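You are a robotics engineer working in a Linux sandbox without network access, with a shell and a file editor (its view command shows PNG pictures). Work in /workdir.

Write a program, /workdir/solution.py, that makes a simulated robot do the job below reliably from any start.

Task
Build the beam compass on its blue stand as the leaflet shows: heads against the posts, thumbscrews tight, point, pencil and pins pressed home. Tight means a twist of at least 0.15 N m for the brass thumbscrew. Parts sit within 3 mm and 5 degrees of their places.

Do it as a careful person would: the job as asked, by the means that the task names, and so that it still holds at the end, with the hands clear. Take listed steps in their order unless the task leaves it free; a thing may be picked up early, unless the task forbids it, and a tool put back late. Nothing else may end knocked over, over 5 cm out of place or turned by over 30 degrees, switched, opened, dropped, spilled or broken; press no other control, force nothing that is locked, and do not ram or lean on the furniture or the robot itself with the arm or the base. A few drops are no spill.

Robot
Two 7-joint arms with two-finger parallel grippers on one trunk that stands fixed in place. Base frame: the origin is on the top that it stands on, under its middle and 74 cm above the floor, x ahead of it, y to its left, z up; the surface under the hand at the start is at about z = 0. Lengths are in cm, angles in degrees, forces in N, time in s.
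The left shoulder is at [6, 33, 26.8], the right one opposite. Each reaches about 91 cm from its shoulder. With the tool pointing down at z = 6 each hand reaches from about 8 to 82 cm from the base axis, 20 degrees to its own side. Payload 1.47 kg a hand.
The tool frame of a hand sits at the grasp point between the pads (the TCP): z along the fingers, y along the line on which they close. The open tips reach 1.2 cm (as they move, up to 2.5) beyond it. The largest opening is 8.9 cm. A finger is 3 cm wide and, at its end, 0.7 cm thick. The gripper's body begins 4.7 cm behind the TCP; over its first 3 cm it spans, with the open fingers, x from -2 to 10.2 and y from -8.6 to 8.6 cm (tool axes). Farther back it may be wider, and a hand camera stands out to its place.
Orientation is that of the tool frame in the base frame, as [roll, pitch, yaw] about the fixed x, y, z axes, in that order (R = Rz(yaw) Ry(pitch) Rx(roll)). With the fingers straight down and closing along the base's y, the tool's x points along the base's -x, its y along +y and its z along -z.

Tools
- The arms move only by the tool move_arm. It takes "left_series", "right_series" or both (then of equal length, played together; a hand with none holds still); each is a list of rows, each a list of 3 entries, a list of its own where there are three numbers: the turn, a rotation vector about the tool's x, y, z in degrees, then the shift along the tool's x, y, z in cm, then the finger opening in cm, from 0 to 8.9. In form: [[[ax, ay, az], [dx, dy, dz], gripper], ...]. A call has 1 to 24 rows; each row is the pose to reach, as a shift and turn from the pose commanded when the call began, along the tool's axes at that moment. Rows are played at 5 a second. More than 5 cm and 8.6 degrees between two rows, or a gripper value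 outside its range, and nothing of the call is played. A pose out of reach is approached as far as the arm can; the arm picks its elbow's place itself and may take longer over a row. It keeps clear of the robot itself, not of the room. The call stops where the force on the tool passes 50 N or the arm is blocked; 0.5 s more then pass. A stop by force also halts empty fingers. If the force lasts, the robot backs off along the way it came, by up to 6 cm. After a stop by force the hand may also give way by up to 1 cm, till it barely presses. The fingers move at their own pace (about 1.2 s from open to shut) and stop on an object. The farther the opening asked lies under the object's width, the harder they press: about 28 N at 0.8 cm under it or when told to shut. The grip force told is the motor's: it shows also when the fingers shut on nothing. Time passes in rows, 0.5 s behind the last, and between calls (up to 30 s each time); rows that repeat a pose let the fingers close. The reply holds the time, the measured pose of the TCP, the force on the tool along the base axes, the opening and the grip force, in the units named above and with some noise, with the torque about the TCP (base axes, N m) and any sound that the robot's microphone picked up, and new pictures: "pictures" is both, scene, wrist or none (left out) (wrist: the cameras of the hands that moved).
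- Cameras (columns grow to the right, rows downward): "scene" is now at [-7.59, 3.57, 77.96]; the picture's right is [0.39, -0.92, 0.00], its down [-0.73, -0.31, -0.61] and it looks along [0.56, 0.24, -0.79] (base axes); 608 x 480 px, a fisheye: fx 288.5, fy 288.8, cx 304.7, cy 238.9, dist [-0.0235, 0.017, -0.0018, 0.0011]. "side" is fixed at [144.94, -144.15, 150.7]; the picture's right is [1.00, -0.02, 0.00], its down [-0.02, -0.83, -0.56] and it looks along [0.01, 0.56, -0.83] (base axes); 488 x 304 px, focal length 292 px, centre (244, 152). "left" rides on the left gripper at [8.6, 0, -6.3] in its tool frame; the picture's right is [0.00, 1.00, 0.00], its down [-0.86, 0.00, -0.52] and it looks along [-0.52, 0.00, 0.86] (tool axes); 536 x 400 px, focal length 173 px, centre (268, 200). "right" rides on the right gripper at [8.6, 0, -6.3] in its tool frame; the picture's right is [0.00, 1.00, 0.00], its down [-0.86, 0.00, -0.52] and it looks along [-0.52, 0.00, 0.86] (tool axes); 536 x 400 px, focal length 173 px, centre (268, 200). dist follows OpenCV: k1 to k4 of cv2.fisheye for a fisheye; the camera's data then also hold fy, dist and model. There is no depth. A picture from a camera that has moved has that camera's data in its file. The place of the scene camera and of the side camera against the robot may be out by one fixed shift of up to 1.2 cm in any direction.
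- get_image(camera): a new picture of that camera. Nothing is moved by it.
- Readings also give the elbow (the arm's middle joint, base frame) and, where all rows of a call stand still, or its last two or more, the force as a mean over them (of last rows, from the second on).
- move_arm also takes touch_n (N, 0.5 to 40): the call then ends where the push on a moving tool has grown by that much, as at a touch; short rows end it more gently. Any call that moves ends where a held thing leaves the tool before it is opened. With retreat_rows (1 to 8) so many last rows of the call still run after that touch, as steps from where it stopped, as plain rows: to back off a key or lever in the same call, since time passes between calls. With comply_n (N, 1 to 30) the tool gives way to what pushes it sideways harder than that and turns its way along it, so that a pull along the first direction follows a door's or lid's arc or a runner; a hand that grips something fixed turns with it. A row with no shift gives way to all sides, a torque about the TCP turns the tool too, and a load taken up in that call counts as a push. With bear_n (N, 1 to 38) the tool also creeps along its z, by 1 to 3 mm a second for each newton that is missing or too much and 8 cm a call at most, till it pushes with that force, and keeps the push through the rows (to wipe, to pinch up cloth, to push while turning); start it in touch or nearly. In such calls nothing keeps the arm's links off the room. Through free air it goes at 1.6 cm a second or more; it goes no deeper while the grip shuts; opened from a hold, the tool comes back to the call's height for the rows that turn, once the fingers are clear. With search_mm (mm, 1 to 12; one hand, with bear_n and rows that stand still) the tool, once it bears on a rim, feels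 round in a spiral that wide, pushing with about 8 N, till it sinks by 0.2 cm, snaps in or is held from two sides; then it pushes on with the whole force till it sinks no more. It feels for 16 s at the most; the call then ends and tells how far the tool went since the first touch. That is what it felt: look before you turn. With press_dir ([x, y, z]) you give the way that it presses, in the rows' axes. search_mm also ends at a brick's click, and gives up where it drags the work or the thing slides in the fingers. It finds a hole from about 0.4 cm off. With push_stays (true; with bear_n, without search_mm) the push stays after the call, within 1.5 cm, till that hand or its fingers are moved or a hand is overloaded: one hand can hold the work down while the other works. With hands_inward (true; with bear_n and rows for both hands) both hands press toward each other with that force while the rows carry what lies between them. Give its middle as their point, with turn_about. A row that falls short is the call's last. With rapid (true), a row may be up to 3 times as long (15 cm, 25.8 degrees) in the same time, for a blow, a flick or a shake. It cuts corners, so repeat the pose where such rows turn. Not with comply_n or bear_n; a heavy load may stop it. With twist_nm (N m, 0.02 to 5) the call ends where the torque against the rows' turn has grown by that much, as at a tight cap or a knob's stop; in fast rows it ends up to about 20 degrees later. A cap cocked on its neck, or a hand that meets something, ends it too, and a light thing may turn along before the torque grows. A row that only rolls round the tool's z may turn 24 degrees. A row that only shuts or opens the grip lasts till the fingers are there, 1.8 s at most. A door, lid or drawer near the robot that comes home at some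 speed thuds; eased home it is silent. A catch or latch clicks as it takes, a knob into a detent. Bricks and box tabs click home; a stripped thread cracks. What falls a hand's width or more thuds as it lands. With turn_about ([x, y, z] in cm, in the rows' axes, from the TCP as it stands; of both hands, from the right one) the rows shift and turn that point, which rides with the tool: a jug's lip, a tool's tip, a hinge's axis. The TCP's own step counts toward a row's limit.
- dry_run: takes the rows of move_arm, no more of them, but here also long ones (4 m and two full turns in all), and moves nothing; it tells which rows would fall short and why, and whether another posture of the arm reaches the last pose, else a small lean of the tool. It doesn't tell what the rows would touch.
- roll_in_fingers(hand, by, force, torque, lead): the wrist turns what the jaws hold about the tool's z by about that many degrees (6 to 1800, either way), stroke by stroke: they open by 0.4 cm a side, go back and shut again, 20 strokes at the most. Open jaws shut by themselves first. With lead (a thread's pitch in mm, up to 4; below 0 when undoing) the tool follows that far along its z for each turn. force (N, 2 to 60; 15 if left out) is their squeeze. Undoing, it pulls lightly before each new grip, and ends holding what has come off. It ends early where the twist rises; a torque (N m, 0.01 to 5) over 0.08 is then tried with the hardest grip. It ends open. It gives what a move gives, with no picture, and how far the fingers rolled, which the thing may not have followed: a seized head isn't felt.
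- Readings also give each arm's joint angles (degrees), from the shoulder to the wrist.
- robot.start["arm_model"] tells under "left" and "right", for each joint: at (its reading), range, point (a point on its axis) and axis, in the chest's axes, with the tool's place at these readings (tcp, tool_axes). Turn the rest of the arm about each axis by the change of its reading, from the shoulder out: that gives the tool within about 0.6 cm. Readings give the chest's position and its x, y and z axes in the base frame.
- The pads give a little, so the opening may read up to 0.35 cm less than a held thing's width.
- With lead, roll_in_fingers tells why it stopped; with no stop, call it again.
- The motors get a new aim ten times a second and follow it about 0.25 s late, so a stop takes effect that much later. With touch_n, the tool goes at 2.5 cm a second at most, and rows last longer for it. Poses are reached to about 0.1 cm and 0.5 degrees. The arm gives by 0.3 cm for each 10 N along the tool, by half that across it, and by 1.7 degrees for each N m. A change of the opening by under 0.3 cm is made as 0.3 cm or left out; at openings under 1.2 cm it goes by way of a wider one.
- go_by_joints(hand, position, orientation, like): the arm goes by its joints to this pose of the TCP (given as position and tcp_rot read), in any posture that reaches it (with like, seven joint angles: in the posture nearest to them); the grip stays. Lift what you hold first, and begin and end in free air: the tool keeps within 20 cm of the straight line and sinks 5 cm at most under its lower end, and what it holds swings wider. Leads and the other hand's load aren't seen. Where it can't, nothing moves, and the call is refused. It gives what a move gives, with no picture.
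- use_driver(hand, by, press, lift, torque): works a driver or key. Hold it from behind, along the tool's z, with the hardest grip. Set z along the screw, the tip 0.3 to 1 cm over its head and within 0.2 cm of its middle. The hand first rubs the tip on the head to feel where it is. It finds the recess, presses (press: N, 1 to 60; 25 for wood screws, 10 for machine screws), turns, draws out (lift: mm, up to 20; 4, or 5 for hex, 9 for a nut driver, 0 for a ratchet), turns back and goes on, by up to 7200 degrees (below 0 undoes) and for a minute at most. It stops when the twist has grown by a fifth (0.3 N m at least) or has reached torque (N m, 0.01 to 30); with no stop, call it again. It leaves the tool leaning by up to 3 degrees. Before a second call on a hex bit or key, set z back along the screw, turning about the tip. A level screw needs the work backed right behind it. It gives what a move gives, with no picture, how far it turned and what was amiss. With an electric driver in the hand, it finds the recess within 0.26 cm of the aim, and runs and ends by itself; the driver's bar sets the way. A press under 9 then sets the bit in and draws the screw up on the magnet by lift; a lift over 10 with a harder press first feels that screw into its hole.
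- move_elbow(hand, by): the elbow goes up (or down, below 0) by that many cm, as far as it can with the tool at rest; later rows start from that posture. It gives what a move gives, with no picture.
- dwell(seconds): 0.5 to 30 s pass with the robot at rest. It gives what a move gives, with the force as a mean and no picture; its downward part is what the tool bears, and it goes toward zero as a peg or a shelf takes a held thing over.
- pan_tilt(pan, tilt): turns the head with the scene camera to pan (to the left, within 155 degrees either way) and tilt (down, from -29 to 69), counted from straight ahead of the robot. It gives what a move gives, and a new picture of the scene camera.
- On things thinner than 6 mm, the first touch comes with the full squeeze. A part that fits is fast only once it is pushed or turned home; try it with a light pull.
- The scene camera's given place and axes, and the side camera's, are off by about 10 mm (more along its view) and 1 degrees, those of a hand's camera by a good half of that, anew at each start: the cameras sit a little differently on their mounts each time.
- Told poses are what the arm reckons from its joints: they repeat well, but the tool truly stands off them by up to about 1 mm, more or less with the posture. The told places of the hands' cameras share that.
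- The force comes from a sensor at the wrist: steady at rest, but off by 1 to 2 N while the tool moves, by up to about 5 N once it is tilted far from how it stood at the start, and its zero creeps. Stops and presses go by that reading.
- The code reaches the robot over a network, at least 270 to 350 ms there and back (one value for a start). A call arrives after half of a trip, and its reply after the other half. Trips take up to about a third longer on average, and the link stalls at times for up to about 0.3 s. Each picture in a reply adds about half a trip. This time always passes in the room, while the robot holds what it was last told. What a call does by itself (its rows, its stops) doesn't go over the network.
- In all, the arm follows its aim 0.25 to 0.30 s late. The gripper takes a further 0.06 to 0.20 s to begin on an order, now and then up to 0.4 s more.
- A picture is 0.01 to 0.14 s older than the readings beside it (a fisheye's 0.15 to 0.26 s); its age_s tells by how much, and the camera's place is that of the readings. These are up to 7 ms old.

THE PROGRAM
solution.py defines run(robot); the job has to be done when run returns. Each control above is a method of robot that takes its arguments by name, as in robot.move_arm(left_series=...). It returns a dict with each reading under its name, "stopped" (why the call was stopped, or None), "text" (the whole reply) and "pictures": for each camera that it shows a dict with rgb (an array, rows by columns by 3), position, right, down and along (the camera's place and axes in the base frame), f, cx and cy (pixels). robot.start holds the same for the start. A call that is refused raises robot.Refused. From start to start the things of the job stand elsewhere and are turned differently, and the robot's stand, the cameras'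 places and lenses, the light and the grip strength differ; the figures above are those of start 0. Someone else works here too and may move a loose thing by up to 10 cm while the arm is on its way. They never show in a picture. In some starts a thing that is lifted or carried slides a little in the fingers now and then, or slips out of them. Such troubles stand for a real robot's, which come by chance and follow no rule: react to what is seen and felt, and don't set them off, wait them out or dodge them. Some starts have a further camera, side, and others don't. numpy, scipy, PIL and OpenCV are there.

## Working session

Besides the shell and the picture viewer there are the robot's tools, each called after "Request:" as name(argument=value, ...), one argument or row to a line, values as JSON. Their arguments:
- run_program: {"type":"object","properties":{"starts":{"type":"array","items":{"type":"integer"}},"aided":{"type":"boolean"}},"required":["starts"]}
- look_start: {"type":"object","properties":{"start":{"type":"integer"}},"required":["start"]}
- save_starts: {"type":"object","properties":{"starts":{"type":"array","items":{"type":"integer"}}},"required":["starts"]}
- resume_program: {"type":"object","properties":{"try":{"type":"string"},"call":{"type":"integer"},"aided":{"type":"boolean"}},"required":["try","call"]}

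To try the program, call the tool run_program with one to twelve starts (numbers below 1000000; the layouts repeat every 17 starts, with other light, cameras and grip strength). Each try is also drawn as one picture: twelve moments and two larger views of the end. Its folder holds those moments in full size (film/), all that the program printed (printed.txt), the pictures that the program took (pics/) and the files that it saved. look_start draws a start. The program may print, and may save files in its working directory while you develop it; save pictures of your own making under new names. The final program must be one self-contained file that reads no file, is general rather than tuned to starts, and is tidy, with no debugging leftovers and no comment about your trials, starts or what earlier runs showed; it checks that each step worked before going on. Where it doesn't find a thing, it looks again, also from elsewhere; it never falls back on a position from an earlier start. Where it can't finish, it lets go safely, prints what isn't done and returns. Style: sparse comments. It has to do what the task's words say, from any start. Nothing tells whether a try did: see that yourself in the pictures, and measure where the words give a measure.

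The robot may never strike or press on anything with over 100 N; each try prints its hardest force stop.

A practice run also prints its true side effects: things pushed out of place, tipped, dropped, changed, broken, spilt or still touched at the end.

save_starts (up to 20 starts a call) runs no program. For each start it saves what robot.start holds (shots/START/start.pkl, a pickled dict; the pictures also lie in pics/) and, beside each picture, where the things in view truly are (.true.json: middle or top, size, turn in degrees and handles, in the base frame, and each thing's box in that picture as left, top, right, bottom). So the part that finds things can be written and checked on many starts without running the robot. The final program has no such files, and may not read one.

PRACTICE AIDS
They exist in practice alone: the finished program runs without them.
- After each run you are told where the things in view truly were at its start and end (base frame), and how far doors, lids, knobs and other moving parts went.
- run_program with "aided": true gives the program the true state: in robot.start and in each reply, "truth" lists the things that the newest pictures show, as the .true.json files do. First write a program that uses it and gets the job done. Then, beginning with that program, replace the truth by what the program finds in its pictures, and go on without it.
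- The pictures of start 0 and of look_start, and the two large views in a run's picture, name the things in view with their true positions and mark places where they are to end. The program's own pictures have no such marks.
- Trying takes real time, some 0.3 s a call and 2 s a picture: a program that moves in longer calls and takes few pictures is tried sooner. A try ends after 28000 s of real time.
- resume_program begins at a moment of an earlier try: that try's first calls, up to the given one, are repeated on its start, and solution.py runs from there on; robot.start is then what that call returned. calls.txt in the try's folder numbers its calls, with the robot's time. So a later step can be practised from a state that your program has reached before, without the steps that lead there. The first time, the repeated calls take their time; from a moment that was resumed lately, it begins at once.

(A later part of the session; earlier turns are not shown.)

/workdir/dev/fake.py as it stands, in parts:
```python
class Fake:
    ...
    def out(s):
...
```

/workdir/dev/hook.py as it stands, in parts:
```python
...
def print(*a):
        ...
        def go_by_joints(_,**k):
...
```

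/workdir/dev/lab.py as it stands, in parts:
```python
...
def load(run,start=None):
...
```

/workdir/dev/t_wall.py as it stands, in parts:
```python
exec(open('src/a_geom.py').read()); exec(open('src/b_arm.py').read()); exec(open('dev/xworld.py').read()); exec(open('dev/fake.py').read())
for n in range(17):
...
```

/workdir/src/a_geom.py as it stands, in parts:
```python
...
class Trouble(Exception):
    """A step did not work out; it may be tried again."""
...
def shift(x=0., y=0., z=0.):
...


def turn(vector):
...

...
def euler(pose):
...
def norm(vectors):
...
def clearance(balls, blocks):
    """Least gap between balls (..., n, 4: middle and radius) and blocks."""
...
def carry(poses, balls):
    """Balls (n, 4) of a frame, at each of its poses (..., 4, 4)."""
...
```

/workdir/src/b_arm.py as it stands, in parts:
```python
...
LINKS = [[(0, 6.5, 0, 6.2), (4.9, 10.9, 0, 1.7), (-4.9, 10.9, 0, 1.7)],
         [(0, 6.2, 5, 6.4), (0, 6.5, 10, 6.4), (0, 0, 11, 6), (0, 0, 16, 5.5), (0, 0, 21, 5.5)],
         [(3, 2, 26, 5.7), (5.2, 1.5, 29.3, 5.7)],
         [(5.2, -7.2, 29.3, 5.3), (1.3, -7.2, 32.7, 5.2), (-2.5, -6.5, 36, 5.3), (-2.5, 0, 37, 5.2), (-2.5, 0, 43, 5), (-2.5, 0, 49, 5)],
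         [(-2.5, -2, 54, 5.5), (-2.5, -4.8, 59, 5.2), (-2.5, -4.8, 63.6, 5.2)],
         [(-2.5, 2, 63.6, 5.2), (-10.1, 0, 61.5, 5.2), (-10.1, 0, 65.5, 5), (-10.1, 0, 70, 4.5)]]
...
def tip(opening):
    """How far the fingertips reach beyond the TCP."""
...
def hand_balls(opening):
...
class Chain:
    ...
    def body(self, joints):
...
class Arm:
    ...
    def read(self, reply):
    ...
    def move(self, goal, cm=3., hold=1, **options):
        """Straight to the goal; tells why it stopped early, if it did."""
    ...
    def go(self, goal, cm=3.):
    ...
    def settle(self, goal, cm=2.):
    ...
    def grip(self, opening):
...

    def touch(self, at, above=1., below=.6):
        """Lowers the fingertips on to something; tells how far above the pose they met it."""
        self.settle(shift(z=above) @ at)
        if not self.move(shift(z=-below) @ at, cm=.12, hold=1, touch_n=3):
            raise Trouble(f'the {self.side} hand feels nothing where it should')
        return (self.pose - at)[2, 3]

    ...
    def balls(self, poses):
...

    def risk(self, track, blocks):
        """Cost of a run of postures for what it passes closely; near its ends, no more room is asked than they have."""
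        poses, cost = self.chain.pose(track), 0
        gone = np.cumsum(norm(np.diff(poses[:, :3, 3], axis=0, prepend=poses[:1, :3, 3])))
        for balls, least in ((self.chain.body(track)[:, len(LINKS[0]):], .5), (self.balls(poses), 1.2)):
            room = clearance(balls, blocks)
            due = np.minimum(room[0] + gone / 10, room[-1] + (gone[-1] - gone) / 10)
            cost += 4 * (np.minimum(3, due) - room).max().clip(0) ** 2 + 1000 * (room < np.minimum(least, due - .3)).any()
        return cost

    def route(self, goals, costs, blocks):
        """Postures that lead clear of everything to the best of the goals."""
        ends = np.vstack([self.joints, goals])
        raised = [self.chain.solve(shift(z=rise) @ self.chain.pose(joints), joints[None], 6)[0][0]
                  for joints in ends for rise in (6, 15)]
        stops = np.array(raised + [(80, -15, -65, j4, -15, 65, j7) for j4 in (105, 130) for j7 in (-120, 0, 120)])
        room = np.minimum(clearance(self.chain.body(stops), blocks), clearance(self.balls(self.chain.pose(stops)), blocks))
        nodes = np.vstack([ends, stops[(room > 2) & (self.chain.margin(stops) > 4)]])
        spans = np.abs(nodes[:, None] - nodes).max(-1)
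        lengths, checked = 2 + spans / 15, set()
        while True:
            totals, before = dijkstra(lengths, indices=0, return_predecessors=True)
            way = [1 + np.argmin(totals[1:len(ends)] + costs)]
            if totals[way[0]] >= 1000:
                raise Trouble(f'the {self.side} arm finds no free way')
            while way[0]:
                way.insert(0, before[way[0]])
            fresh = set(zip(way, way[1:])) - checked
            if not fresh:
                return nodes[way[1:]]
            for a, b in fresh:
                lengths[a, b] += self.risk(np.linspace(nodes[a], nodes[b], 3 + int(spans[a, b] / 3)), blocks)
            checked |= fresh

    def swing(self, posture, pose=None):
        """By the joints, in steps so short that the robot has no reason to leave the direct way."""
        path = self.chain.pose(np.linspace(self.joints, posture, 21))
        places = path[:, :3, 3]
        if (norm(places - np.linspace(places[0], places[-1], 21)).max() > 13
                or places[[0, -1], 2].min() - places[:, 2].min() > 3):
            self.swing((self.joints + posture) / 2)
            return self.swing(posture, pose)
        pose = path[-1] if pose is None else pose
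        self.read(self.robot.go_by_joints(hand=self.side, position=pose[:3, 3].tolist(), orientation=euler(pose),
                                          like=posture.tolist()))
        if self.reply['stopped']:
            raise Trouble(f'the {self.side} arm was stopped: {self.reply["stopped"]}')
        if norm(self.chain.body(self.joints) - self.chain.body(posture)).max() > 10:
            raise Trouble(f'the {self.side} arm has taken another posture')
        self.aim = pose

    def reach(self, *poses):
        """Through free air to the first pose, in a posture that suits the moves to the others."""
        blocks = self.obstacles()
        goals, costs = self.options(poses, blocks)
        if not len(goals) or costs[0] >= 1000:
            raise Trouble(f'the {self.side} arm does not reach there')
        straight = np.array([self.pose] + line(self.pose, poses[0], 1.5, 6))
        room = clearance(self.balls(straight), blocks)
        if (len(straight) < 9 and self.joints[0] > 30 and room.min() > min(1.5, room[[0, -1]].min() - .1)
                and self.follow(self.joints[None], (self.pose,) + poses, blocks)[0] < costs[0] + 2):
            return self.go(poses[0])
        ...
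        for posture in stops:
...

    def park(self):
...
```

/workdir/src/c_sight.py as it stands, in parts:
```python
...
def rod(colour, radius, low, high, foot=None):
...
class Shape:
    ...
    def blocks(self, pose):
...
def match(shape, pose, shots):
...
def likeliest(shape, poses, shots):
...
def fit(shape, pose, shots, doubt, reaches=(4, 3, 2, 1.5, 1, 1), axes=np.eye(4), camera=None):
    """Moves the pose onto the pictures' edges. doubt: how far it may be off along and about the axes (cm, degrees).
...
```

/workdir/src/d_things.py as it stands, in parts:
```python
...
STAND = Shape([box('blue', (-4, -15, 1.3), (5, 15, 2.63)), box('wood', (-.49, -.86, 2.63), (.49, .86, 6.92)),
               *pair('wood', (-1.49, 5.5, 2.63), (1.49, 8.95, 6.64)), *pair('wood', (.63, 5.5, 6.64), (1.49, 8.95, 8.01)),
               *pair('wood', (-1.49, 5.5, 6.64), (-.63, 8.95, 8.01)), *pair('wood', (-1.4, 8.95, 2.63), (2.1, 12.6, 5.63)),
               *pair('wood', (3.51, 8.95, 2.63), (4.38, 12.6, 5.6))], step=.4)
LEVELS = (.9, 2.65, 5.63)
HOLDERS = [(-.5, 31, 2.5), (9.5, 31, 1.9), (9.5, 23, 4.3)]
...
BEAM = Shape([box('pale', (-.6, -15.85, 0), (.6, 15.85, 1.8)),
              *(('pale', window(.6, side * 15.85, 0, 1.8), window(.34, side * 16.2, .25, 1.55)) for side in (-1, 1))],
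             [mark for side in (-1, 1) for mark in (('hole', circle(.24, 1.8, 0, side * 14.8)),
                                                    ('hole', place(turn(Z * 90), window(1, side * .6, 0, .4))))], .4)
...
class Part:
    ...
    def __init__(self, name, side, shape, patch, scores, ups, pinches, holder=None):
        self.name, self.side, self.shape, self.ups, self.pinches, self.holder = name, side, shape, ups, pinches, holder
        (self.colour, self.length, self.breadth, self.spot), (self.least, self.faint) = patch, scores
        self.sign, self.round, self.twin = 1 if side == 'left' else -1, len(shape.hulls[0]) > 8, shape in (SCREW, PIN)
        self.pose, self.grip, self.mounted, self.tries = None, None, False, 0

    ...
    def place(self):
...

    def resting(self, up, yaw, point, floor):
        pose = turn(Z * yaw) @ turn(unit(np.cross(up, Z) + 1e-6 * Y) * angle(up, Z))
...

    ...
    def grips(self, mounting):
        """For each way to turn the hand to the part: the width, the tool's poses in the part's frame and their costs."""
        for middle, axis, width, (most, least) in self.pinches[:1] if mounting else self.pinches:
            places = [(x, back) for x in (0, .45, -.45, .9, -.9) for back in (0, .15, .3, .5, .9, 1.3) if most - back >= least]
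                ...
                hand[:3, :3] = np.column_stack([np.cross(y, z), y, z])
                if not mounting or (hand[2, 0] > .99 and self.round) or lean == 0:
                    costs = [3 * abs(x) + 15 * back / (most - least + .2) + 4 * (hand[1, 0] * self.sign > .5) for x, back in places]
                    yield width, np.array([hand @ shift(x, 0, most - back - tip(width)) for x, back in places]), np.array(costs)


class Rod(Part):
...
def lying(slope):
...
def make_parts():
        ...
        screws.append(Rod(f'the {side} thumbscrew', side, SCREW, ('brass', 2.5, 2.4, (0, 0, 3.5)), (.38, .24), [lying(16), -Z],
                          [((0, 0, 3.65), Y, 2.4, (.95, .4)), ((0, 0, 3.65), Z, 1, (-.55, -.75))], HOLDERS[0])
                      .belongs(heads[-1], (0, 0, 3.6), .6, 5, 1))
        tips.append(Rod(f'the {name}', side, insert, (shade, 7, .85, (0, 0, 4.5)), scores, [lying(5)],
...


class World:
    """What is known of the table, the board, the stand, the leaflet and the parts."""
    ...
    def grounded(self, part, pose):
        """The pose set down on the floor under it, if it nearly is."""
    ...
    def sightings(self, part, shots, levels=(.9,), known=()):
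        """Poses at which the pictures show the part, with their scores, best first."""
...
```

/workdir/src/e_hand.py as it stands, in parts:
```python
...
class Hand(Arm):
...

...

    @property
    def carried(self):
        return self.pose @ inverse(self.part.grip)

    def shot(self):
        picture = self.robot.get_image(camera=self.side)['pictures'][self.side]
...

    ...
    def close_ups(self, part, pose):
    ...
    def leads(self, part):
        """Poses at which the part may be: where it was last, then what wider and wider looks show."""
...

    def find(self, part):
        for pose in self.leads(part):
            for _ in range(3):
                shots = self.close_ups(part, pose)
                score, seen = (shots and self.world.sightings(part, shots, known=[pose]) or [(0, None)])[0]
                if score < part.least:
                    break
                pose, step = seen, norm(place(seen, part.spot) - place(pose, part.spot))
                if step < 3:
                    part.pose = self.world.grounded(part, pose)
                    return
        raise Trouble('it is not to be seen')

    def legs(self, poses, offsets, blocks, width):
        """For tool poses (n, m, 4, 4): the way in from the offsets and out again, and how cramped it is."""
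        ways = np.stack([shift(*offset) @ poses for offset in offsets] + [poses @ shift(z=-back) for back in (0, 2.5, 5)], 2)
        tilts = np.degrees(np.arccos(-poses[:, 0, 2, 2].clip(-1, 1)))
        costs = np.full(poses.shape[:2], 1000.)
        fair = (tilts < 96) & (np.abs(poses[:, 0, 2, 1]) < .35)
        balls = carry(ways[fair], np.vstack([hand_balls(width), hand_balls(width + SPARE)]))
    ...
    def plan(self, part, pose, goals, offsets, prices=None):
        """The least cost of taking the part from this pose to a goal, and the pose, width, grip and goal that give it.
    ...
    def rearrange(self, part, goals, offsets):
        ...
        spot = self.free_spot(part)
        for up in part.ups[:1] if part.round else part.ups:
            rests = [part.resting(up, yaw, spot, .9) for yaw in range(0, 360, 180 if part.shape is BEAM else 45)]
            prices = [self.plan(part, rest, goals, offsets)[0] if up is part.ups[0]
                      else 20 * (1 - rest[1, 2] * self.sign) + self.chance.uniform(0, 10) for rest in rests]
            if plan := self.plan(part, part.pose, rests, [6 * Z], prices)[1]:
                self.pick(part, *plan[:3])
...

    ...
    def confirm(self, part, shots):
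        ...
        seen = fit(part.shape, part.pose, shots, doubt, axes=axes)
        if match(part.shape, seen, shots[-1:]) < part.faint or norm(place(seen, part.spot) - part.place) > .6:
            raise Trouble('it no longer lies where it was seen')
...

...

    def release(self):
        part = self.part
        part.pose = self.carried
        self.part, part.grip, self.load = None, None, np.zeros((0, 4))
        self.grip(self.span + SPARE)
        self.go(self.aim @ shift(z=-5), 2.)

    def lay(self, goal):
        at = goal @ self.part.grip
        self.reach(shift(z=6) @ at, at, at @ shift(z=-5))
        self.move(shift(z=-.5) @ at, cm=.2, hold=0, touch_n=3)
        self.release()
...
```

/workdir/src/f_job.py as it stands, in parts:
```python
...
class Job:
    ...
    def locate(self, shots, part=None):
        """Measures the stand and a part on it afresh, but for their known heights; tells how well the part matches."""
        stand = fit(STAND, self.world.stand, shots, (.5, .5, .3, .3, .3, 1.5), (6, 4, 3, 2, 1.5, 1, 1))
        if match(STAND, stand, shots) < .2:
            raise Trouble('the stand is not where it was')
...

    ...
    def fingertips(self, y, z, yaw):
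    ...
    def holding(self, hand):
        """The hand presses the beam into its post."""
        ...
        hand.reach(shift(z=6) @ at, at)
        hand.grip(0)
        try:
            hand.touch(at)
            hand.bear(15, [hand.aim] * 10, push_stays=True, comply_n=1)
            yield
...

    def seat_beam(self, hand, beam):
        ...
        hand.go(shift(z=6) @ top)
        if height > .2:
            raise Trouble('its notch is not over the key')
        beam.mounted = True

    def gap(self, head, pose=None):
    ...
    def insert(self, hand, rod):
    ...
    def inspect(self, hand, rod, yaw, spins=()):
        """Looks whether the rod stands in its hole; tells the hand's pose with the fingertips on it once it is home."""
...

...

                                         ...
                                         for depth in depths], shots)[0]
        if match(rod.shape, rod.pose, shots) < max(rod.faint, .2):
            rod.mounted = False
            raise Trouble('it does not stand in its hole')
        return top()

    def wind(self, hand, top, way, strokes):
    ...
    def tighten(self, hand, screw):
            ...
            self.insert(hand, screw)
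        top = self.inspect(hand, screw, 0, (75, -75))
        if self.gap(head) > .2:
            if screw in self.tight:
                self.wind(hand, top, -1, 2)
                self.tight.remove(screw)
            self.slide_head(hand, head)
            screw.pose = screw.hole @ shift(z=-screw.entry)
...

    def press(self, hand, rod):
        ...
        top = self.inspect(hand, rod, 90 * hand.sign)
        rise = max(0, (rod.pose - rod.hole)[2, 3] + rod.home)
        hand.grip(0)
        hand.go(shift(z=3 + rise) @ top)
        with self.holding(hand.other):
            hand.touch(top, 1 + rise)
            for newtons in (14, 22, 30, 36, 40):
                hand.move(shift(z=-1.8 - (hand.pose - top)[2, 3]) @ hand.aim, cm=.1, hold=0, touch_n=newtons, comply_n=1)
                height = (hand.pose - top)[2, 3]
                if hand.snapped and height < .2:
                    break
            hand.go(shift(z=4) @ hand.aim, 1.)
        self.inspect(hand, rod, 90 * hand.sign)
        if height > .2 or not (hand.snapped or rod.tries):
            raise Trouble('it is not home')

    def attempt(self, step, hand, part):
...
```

```bash
cd /workdir && python3 - <<'E'
p='src/b_arm.py'; s=open(p).read()
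a=s.index("    def risk(self"); b=s.index("    def route(self")
s=s[:a]+'''    def risk(self, track, blocks):
        """Cost of a run of postures for what it passes closely; near its ends, no more room is asked than they have."""
        poses = self.chain.pose(track)
        gone = np.cumsum(norm(np.diff(poses[:, :3, 3], axis=0, prepend=poses[:1, :3, 3])))
        rooms = np.array([clearance(self.chain.body(track)[:, len(LINKS[0]):], blocks), clearance(self.balls(poses), blocks)])
        due = np.minimum(rooms[:, :1] + gone / 10, rooms[:, -1:] + (gone[-1] - gone) / 10)
        hit = rooms[0].min() < min(.5, due[0].min() - .5) or (rooms[1] < np.minimum(1.2, due[1] - .3)).any()
        return 4 * ((np.minimum(3, due) - rooms).max(1).clip(0) ** 2).sum() + 1000 * hit

'''+s[b:]
a=s.index("    def swing(self"); b=s.index("    def reach(self")
s=s[:a]+'''    def swing(self, posture, pose=None):
        """By the joints, in steps so short that the robot takes the direct way."""
        path = self.chain.pose(np.linspace(self.joints, posture, 21))
        places, pose = path[:, :3, 3], path[-1] if pose is None else pose
        if (norm(places - np.linspace(places[0], places[-1], 21)).max() < 13
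                and places[[0, -1], 2].min() - places[:, 2].min() < 3):
            with contextlib.suppress(self.robot.Refused):
                self.read(self.robot.go_by_joints(hand=self.side, position=pose[:3, 3].tolist(), orientation=euler(pose),
                                                  like=posture.tolist()))
                if self.reply['stopped']:
                    raise Trouble(f'the {self.side} arm was stopped: {self.reply["stopped"]}')
                if norm(self.chain.body(self.joints) - self.chain.body(posture)).max() > 10:
                    raise Trouble(f'the {self.side} arm has taken another posture')
                self.aim = pose
                return
        if np.abs(posture - self.joints).max() < 20:
            return self.go(pose)
        self.swing((self.joints + posture) / 2)
        self.swing(posture, pose)

'''+s[b:]
open(p,'w').write(s)
E
cat > dev/t_s.py <<'E'
import sys; sys.path.insert(0,'dev')
from lab import *
import json
for n in range(17):
    f=Fake(n); job=Job(f); out=[]
    T={t['name']:t for p in glob.glob(f'shots/{n}/**/*.true.json',recursive=True) for t in (lambda d:d if isinstance(d,list) else d.get('things',d.get('truth')))(json.load(open(p)))}
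    true=World()
    if 'compass leaflet' in T:
        c=T['compass leaflet']; c=c.get('centre') or c.get('middle'); true.leaflet=shift(26.4,c[1],.9)@turn(Y*-30)
    yc=[t for k,t in T.items() if 'stand' in k or 'board' in k]; yc=(yc[0].get('centre') or yc[0].get('middle'))[1]
    true.board=true.stand=shift(39,yc)
    for h in list(job.hands.values())[::-1]:
        log=[]
        real=f.go_by_joints
        def g(hand,position,orientation,like): log.append((f.q[hand].copy(),np.array(like))); return real(hand,position,orientation,like)
        f.go_by_joints=g
        try: h.park()
        except Trouble as t: out.append(str(t))
        f.go_by_joints=real
        bl=true.blocks()
        if log:
            tr=np.vstack([np.linspace(a,b,30) for a,b in log]); r=clearance(h.chain.body(tr)[:,3:],bl)
            out.append('%s %d steps room start %.1f min %.1f hand %.1f'%(h.side[0],len(log),r[0],r.min(),clearance(h.balls(h.chain.pose(tr)),bl).min()))
    print(n,true.leaflet is not None,*out)
E
python3 dev/t_s.py
```

```text
Traceback (most recent call last):
  File "/workdir/dev/t_s.py", line 10, in <module>
    yc=[t for k,t in T.items() if 'stand' in k or 'board' in k]; yc=(yc[0].get('centre') or yc[0].get('middle'))[1]
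                                                                     ~~^^^
IndexError: list index out of range
```

```bash
cd /workdir && ls shots/6 shots/6/*; find . -name "*.true.json" | head -3; f=$(find . -name "*.true.json" | head -1); head -c 600 $f
```

```text
shots/6/start.pkl

shots/6:
pics
start.pkl

shots/6/pics:
000_left.json
000_left.png
000_left.true.json
000_right.json
000_right.png
000_right.true.json
000_scene.json
000_scene.png
000_scene.true.json
000_side.json
000_side.png
000_side.true.json
./shots/3/pics/000_side.true.json
./shots/3/pics/000_scene.true.json
./shots/3/pics/000_right.true.json
{"time_s": 0.0, "things": [{"name": "compass beam", "centre": [52.3, 2.1, 2.4], "size": [32.4, 1.2, 1.8], "yaw": -105.0, "tilt": 2, "foot_top_z": [0.9, 3.9], "box": [85, 128, 118, 144]}, {"name": "dark sliding head", "centre": [33.3, -29.4, 2.7], "size": [3.0, 5.3, 3.6], "yaw": -159.0, "tilt": 0, "foot_top_z": [0.9, 4.5], "box": [45, 144, 53, 152]}, {"name": "red sliding head", "centre": [31.1, 26.9, 2.7], "size": [3.0, 5.3, 3.6], "yaw": -14.0, "tilt": 0, "foot_top_z": [0.9, 4.5]}, {"name": "brass thumbscrew", "centre": [37.4, -37.7, 1.7], "size": [2.4, 2.4, 4.2], "yaw": -13.0, "tilt": 74, "fo
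```

```bash
cd /workdir && sed -i "s/    yc=\[t for k,t in T.items() if 'stand' in k or 'board' in k\]; yc=.*/    yc=[t['centre'][1] for k,t in T.items() if 'stand' in k or 'board' in k] or [t['centre'][1]+23 for k,t in T.items() if 'steel' in k] or [0]; yc=yc[0]/" dev/t_s.py && python3 dev/t_s.py
```

```text
0 False r 1 steps room start 7.4 min 7.4 hand 17.7 l 2 steps room start 0.4 min 0.4 hand 6.4
1 False r 1 steps room start 8.9 min 8.9 hand 17.7 l 1 steps room start 8.7 min 7.1 hand 17.7
2 True r 1 steps room start 6.0 min 6.0 hand 20.0 l 1 steps room start 3.6 min 3.6 hand 15.5
3 True r 2 steps room start 2.6 min 2.6 hand 18.9 l 1 steps room start 8.8 min 8.8 hand 17.9
4 True r 1 steps room start 5.3 min 5.3 hand 17.6 l 1 steps room start 9.2 min 9.2 hand 19.7
5 True r 2 steps room start 5.1 min 5.1 hand 20.0 l 1 steps room start 11.5 min 9.5 hand 20.0
6 True r 2 steps room start 6.1 min 4.3 hand 19.9 l 1 steps room start 8.4 min 8.2 hand 20.0
7 True r 1 steps room start 9.2 min 9.2 hand 16.9 l 1 steps room start 7.4 min 7.3 hand 20.0
8 True r 1 steps room start 4.4 min 4.4 hand 20.0 l 1 steps room start 8.3 min 8.3 hand 20.0
9 False r 1 steps room start 9.2 min 9.2 hand 16.0 l 1 steps room start 8.1 min 7.1 hand 16.0
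10 True r 2 steps room start 6.4 min 4.3 hand 19.3 l 1 steps room start 7.7 min 7.7 hand 19.7
11 True r 1 steps room start 5.4 min 5.4 hand 19.6 l 1 steps room start 0.1 min 0.1 hand 16.2
12 True r 1 steps room start 9.6 min 9.6 hand 17.6 l 1 steps room start 1.1 min 1.1 hand 16.2
13 True r 1 steps room start 9.9 min 9.9 hand 19.4 l 1 steps room start 9.1 min 4.8 hand 16.3
14 False r 1 steps room start 9.2 min 9.2 hand 17.7 l 1 steps room start 6.0 min 6.0 hand 17.7
15 True r 2 steps room start 6.4 min 4.8 hand 20.0 l 1 steps room start 9.2 min 8.0 hand 19.2
16 True r 1 steps room start 7.7 min 7.7 hand 19.7 l 1 steps room start 1.7 min 1.7 hand 16.3
```

```bash
cd /workdir && python3 - <<'E'
def sub(p,*pairs):
    s=open(p).read()
    for a,b in pairs:
        assert s.count(a)==1,(p,a,s.count(a)); s=s.replace(a,b)
    open(p,'w').write(s)
sub('src/d_things.py',
("LEVELS = (.9, 2.65, 5.63)","LEVELS = (.9, 2.65, 5.63, 9.5)"),
("(self.least, self.faint) = patch, scores","(self.least, self.sure) = patch, scores"),
("""    def resting(self""","""    @property
    def faint(self):
        return self.sure * .85 ** self.tries

    def resting(self"""),
("""                if not mounting or (hand[2, 0] > .99 and self.round) or lean == 0:
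                    costs = [3 * abs(x) + 15 * back / (most - least + .2) + 4 * (hand[1, 0] * self.sign > .5) for x, back in places]
                    yield width, np.array([hand @ shift(x, 0, most - back - tip(width)) for x, back in places]), np.array(costs)
""","""                if not mounting or (hand[2, 0] > .99 and self.round) or lean == 0:
                    poses = np.array([hand @ shift(x, 0, most - back - tip(width)) for x, back in places])
                    costs = [3 * abs(x) + 15 * back / (most - least + .2) + 4 * (hand[1, 0] * self.sign > .5) for x, back in places]
                    yield width, poses, costs + 1000 * (clearance(carry(poses, hand_balls(width)), own) < -.15)
"""),
("""        for middle, axis, width, (most, least) in self.pinches""","""        own = self.shape.blocks(np.eye(4))
        for middle, axis, width, (most, least) in self.pinches"""),
("""[((0, 0, 3.65), Y, 2.4, (.95, .4)), ((0, 0, 3.65), Z, 1, (-.55, -.75))], HOLDERS[0])
""","""[((0, 0, 3.65), Y, 2.4, (.95, .4)), ((0, 0, 3.65), Z, 1, (-.55, -.75)), ((0, 0, 1), Y, .54, (.7, .3))],
                          HOLDERS[0])
"""),
)
sub('src/e_hand.py',
("""    def find(self, part):
        for pose in self.leads(part):
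            for _ in range(3):
                shots = self.close_ups(part, pose)
                score, seen = (shots and self.world.sightings(part, shots, known=[pose]) or [(0, None)])[0]
                if score < part.least:
                    break
                pose, step = seen, norm(place(seen, part.spot) - place(pose, part.spot))
                if step < 3:
                    part.pose = self.world.grounded(part, pose)
                    return
        raise Trouble('it is not to be seen')
""","""    def find(self, part):
        \"\"\"Follows the leads till one shows the part clearly; else takes the best, if it shows fairly well.\"\"\"
        best = (.75 * part.least, None)
        for pose in self.leads(part):
            for _ in range(3):
                shots = self.close_ups(part, pose)
                score, seen = (shots and self.world.sightings(part, shots, known=[pose]) or [(0, None)])[0]
                if score < best[0]:
                    break
                pose, step = seen, norm(place(seen, part.spot) - place(pose, part.spot))
                if step < 3:
                    best = score, pose
                    break
            if best[0] > part.least:
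                break
        if best[1] is None:
            raise Trouble('it is not to be seen')
        part.pose = self.world.grounded(part, best[1])
"""),
("""        for up in part.ups[:1] if part.round else part.ups:
            rests = [part.resting(up, yaw, spot, .9) for yaw in range(0, 360, 180 if part.shape is BEAM else 45)]
            prices = [self.plan(part, rest, goals, offsets)[0] if up is part.ups[0]
                      else 20 * (1 - rest[1, 2] * self.sign) + self.chance.uniform(0, 10) for rest in rests]
            if plan""","""        for up, floor in [(part.ups[0], .9), (lying(-15), 1.6)] if part.round else [(up, .9) for up in part.ups]:
            rests = [part.resting(up, yaw, spot, floor) for yaw in range(0, 360, 180 if part.shape is BEAM else 45)]
            prices = [self.plan(part, rest, goals, offsets)[0] if up is part.ups[0]
                      else 20 * (1 - rest[1, 2] * self.sign) + self.chance.uniform(0, 10) for rest in rests]
            if plan"""),
("""        if match(part.shape, seen, shots[-1:]) < part.faint or norm""","""        if match(part.shape, seen, shots[:1]) < part.faint or norm"""),
("""        part = self.part
        if part and part.mounted:
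            self.release()
        elif part and self.width < self.span - .5:
            part.pose = part.resting(part.ups[0], 0, place(self.carried, part.spot), .9)
            self.part, part.grip, self.load = None, None, np.zeros((0, 4))
        if self.pose[2, 3] < 18 or self.other.part:
            self.move(shift(z=5) @ self.aim if self.part else self.aim @ shift(z=-5), 1.)
        if self.part:
            stood""","""        if self.part and self.part.mounted:
            self.release()
        if self.pose[2, 3] < 18 or self.other.part:
            self.move(shift(z=5) @ self.aim if self.part else self.aim @ shift(z=-5), 1.)
        if part := self.part:
            if self.width < self.span - .4:
                return self.forget(part.resting(part.ups[0], 0, place(self.carried, part.spot), .9))
            stood"""),
("""    def release(self):
        part = self.part
        part.pose = self.carried
        self.part, part.grip, self.load = None, None, np.zeros((0, 4))
""","""    def forget(self, pose):
        self.part.pose, self.part.grip = pose, None
        self.part, self.load = None, np.zeros((0, 4))

    def release(self):
        self.forget(self.carried)
"""),
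)
sub('src/f_job.py',
("""        stand = fit(STAND, self.world.stand, shots, (.5, .5, .3, .3, .3, 1.5), (6, 4, 3, 2, 1.5, 1, 1))
""","""        stand = likeliest(STAND, [fit(STAND, self.world.stand @ shift(y=y), shots, (.5, .5, .3, .3, .3, 1.5), (6, 4, 3, 2, 1.5, 1, 1))
                                  for y in (0, -.4, .4)], shots)[0]
"""),
("""        \"\"\"Looks whether the rod stands in its hole; tells the hand's pose with the fingertips on it once it is home.\"\"\"""",
"""        \"\"\"Looks at the rod in its hole; tells the hand's pose with the fingertips on it once it is home.\"\"\""""),
("""        if match(rod.shape, rod.pose, shots) < max(rod.faint, .2):
            rod.mounted = False
            raise Trouble('it does not stand in its hole')
        return top()
""","""        rod.shows = match(rod.shape, rod.pose, shots) > .2
        if not rod.shows:
            rod.pose = rod.hole @ shift(z=-min(depths))
        return top()

    def feel(self, hand, rod, top):
        \"\"\"How far the rod stands above its home, by the fingertips.\"\"\"
        rise = max(0, (rod.pose - rod.hole)[2, 3] + rod.home)
        hand.grip(0)
        hand.go(shift(z=3 + rise) @ top)
        rod.mounted = False
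        height = hand.touch(top, 1 + rise)
        rod.mounted, rod.pose = True, rod.hole @ shift(z=height - rod.home)
        hand.go(shift(z=height + .3) @ top)
        return height
"""),
("""        top = self.inspect(hand, screw, 0, (75, -75))
        if self.gap(head) > .2:
""","""        top = self.inspect(hand, screw, 0, (75, -75))
        if screw.tries or not screw.shows:
            self.feel(hand, screw, top)
            hand.go(shift(z=5) @ top)
        if self.gap(head) > .2:
"""),
("""        hand.grip(0)
        height = hand.touch(top)
        hand.go(shift(z=6) @ top)
        if screw not in""","""        height = self.feel(hand, screw, top)
        hand.go(shift(z=6) @ top)
        if screw not in"""),
("""        rise = max(0, (rod.pose - rod.hole)[2, 3] + rod.home)
        hand.grip(0)
        hand.go(shift(z=3 + rise) @ top)
        with self.holding(hand.other):
            hand.touch(top, 1 + rise)
            for newtons in (14, 22, 30, 36, 40):
                hand.move(shift(z=-1.8 - (hand.pose - top)[2, 3]) @ hand.aim, cm=.1, hold=0, touch_n=newtons, comply_n=1)
                height = (hand.pose - top)[2, 3]
                if hand.snapped and height < .2:
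                    break
            hand.go(shift(z=4) @ hand.aim, 1.)
        self.inspect(hand, rod, 90 * hand.sign)
        if height > .2 or not (hand.snapped or rod.tries):
            raise Trouble('it is not home')
""","""        height = self.feel(hand, rod, top)
        with self.holding(hand.other):
            for newtons in (14, 22, 30, 36, 40):
                hand.settle(shift(z=height + .3) @ top)
                hand.move(shift(z=-2.1) @ top, cm=(height + 2.5) / 24, hold=0, touch_n=newtons, comply_n=1)
                height = max(0, (hand.pose - top)[2, 3])
                hand.go(shift(z=.5) @ hand.aim)
                if hand.snapped and height < .2:
                    break
            hand.go(shift(z=4) @ hand.aim, 1.)
        top = self.inspect(hand, rod, 90 * hand.sign)
        height = self.feel(hand, rod, top)
        hand.go(shift(z=6) @ top)
        if height > .2 or not (hand.snapped or rod.shows and rod.tries):
            raise Trouble('it is not home')
"""),
)
sub('src/d_things.py',("self.pose, self.grip, self.mounted, self.tries = None, None, False, 0","self.pose, self.grip, self.mounted, self.shows, self.tries = None, None, False, False, 0"))
E
cat dev/t_up.py dev/t_plan2.py
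```

```text
import sys; A=sys.argv; __name__='x'; exec(open('dev/t_plan2.py').read())
job=world_of(9); w=job.world; w.parts[0].pose=w.stand@shift(z=6.7)
for k in map(int,A[1:]):
  p=w.parts[k]; h=job.hands[p.side]; p0=p.pose
  if k<3: goals=[w.stand@shift(0,10.45*p.sign,5.9)]; off=[8.2*Y*p.sign+5*Z,8.2*Y*p.sign]
  else:
    for j in (1,2): w.parts[j].pose=w.stand@shift(0,10.45*w.parts[j].sign,5.9)
    goals=[p.hole@shift(z=-p.entry)@turn(Z*s) for s in range(0,360,30)]; off=[(p.entry+5)*Z]
  for up in p.ups[1:]:
    p.pose=p.resting(up,20,h.free_spot(p),.9); t0=time.time(); log=[]
    h.pick=lambda part,*a: log.append(('pick',np.array(euler(a[0]@a[2])),a[1])); h.lay=lambda g: log.append(('lay up',g[2,:3]))
    print(p.name,up,h.free_spot(p),h.rearrange(p,goals,off),log,'%.0fs'%(time.time()-t0),flush=True)
  p.pose=p0
exec(open('dev/lab.py').read()); exec(open('dev/fake.py').read())
import json,random
def world_of(n):
    r=Fake(n); job=Job(r); w=job.world; T={}
    for f in glob.glob(f'shots/{n}/**/*.true.json',recursive=True):
        j=json.load(open(f)); j=j if isinstance(j,list) else j.get('things',j)
        for t in j: T[t['name']+('LR'[t['centre'][1]<0] if 'screw' in t['name'] or 'pin' in t['name'] else '')]=t
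    yc=T['blue pencil stub']['centre'][1]-23; w.stand=w.board=shift(39,yc,0); w.leaflet=shift(26.5,0,.9)@turn(Y*-30)
    names=['compass beam','dark sliding head','red sliding head','brass thumbscrewR','brass thumbscrewL','steel centre point','blue pencil stub','black stop pinR','black stop pinL']
    rnd=random.Random(n)
    for p,nm in zip(w.parts,names):
        t=T.get(nm)
        if t is None: t=dict(centre=[44,yc+36*p.sign,1.5],tilt=90,yaw=0)
        if p.shape is BEAM: p.pose=shift(*t['centre'])@turn(Z*(t['yaw']-90))@shift(z=-.9)
        elif not p.round: p.pose=shift(*t['centre'])@turn(Z*(t['yaw']-90))@shift(*-p.shape.centre)
        elif t['tilt']<5: p.pose=w.holder(p)
        else: p.pose=shift(*t['centre'])@turn(Z*rnd.uniform(0,360))@turn(Y*-t['tilt'])@shift(*-p.shape.centre)
    for h in job.hands.values(): h.park()
    return job
if __name__=='__main__':
  for n in map(int,sys.argv[1:]):
    job=world_of(n); w=job.world
    for k,p in enumerate(w.parts):
        h=job.hands[p.side]; t0=time.time()
        if k==0: goals=[w.stand@shift(z=6.7)@turn(Z*s) for s in (0,180)]; off=[5*Z]; end=goals[0]
        elif k<3: goals=[w.stand@shift(0,10.45*p.sign,5.9)]; off=[8.2*Y*p.sign+5*Z,8.2*Y*p.sign]; end=goals[0]
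        else: goals=[p.hole@shift(z=-p.entry)@turn(Z*s) for s in range(0,360,30)]; off=[(p.entry+5)*Z]; end=p.hole@shift(z=-p.home)
        c,r=h.plan(p,p.pose,goals,off)
        if r is None:
            p0=p.pose; h.pick=lambda part,*a: print('   pick',np.array(euler(a[0]@a[2])),a[1]); h.lay=lambda g: print('   lay',v6(g)); print('   rearrange',h.rearrange(p,goals,off),'%.1fs'%(time.time()-t0))
        print(n,p.name.ljust(22),'%.1fs %.0f'%(time.time()-t0,c),None if r is None else (np.array(euler(r[0]@r[2])).round(),'put z',(r[3]@r[2])[:3,2],'x',(r[3]@r[2])[:3,0],'grip',r[2][:3,3]))
        p.pose=end
```

```bash
cd /workdir && python3 - <<'E'
def sub(p,*pairs):
    s=open(p).read()
    for a,b in pairs:
        assert s.count(a)==1,(p,a,s.count(a)); s=s.replace(a,b)
    open(p,'w').write(s)
sub('src/b_arm.py',
('''    def touch(self, at, above=1., below=.6):
        """Lowers the fingertips on to something; tells how far above the pose they met it."""
        self.settle(shift(z=above) @ at)
        if not self.move(shift(z=-below) @ at, cm=.12, hold=1, touch_n=3):
            raise Trouble(f'the {self.side} hand feels nothing where it should')
        return''','''    def touch(self, at, above=1.):
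        """Lowers the fingertips till they meet something; tells how far above the pose they end."""
        self.settle(shift(z=above) @ at)
        self.move(shift(z=-.7) @ at, cm=.12, touch_n=3)
        return'''))
sub('src/f_job.py',
("""            hand.touch(at)
""","""            if abs(hand.touch(at)) > .4:
                raise Trouble('the beam is not felt in its post')
"""),
("""        if height > .2:
            raise Trouble('its notch""","""        if not -.4 < height < .2:
            raise Trouble('its notch"""),
("""        rod.mounted = False
        height = hand.touch(top, 1 + rise)
        rod.mounted, rod.pose = True, rod.hole @ shift(z=height - rod.home)
        hand.go(shift(z=height + .3) @ top)
""","""        height = hand.touch(top, 1 + rise)
        hand.go(shift(z=height + .3) @ top)
        rod.mounted, rod.pose = height > -.4, rod.hole @ shift(z=height - rod.home)
        if not rod.mounted:
            raise Trouble('it is not in its hole')
"""))
E
cp dev/t_up.py /tmp/t_up.py; (time python3 dev/t_up.py 3 4 7 8) 2>&1 & (time python3 dev/t_plan2.py 5 8 | cut -c1-150) 2>&1; wait
```

```text
the right thumbscrew [-0. -0. -1.] [ 39.  -17.    0.9] True [('pick', array([-180.,   45.,  -70.]), 0.54), ('lay up', array([ 0.97,  0.  , -0.26]))] 74s
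5 the beam               0.6s 9 (array([-180.,   -0.,  -90.]), 'put z', array([ 0.,  0., -1.]), 'x', array([ 0., -1.,  0.]), 'grip', array([0.  , 0.  
5 the dark head          0.9s 14 (array([-180.,   -0.,    9.]), 'put z', array([ 0.,  0., -1.]), 'x', array([0., 1., 0.]), 'grip', array([ 1.25, -0.85
   pick [-180.   -0.  109.] 3
   lay [ 39.88  26.12   0.9    0.     0.   135.  ]
   rearrange True 34.2s
5 the red head           34.2s 1000 None
5 the right thumbscrew   1.6s 40 (array([-180.,  -16.,   44.]), 'put z', array([ 0.,  1., -0.]), 'x', array([0., 0., 1.]), 'grip', array([1.59, 0.  , 
5 the left thumbscrew    3.7s 4 (array([-180.,   -0.,   -0.]), 'put z', array([ 0.,  0., -1.]), 'x', array([ 1., -0.,  0.]), 'grip', array([0.  , 0.  
5 the point              3.6s 10 (array([-180.,   -0.,   -0.]), 'put z', array([ 0.,  0., -1.]), 'x', array([-1.,  0.,  0.]), 'grip', array([0.45, 0. 
5 the pencil             3.6s 4 (array([-180.,   -0.,   -0.]), 'put z', array([ 0.,  0., -1.]), 'x', array([ 1., -0.,  0.]), 'grip', array([-0.45,  0.
5 the right pin          1.0s 32 (array([-180.,   -0.,   87.]), 'put z', array([ 0.,  1., -0.]), 'x', array([0., 0., 1.]), 'grip', array([2.1, 0. , 2.
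5 the left pin           1.0s 33 (array([180.,  -0., 106.]), 'put z', array([-0., -1., -0.]), 'x', array([-0., -0.,  1.]), 'grip', array([2.1, 0. , 2.
8 the beam               0.6s 10 (array([-180.,   -0.,  -90.]), 'put z', array([ 0.,  0., -1.]), 'x', array([ 0., -1.,  0.]), 'grip', array([0.  , 0. 
8 the dark head          0.9s 22 (array([-180.,   -0.,  -93.]), 'put z', array([ 0.,  0., -1.]), 'x', array([0., 1., 0.]), 'grip', array([ 1.25, -0.85
   pick [-180.   -0.  -58.] 3
   lay [ 39.88  21.12   0.9    0.     0.   135.  ]
   rearrange True 40.1s
8 the red head           40.1s 1000 None
8 the right thumbscrew   1.7s 33 (array([-180.,  -16.,  -98.]), 'put z', array([ 0.,  1., -0.]), 'x', array([0., 0., 1.]), 'grip', array([1.59, 0.  , 
8 the left thumbscrew    1.7s 38 (array([180., -16., 166.]), 'put z', array([-0., -1., -0.]), 'x', array([-0., -0.,  1.]), 'grip', array([1.59, 0.  , 
8 the point              3.6s 4 (array([-180.,   -0.,   -0.]), 'put z', array([ 0.,  0., -1.]), 'x', array([ 1., -0.,  0.]), 'grip', array([-0.45,  0.
8 the pencil             3.4s 4 (array([-180.,   -0.,   -0.]), 'put z', array([ 0.,  0., -1.]), 'x', array([ 1., -0.,  0.]), 'grip', array([-0.45,  0.
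8 the right pin          0.8s 34 (array([ 180.,   -0., -135.]), 'put z', array([ 0.,  1., -0.]), 'x', array([0., 0., 1.]), 'grip', array([2.1, 0. , 2.
8 the left pin           0.9s 34 (array([-180.,   -0.,   74.]), 'put z', array([-0.5 , -0.87, -0.  ]), 'x', array([-0., -0.,  1.]), 'grip', array([2.1

real	1m45.438s
user	1m42.643s
sys	0m1.326s
the left thumbscrew [-0. -0. -1.] [39.  27.   0.9] True [('pick', array([180.,  45.,  80.]), 0.54), ('lay up', array([ 0.97,  0.  , -0.26]))] 73s
the right pin [-0. -0. -1.] [ 39.  -17.    0.9] False [] 24s
the left pin [-0. -0. -1.] [39.  27.   0.9] False [] 24s

real	3m15.482s
user	3m11.510s
sys	0m1.916s
```

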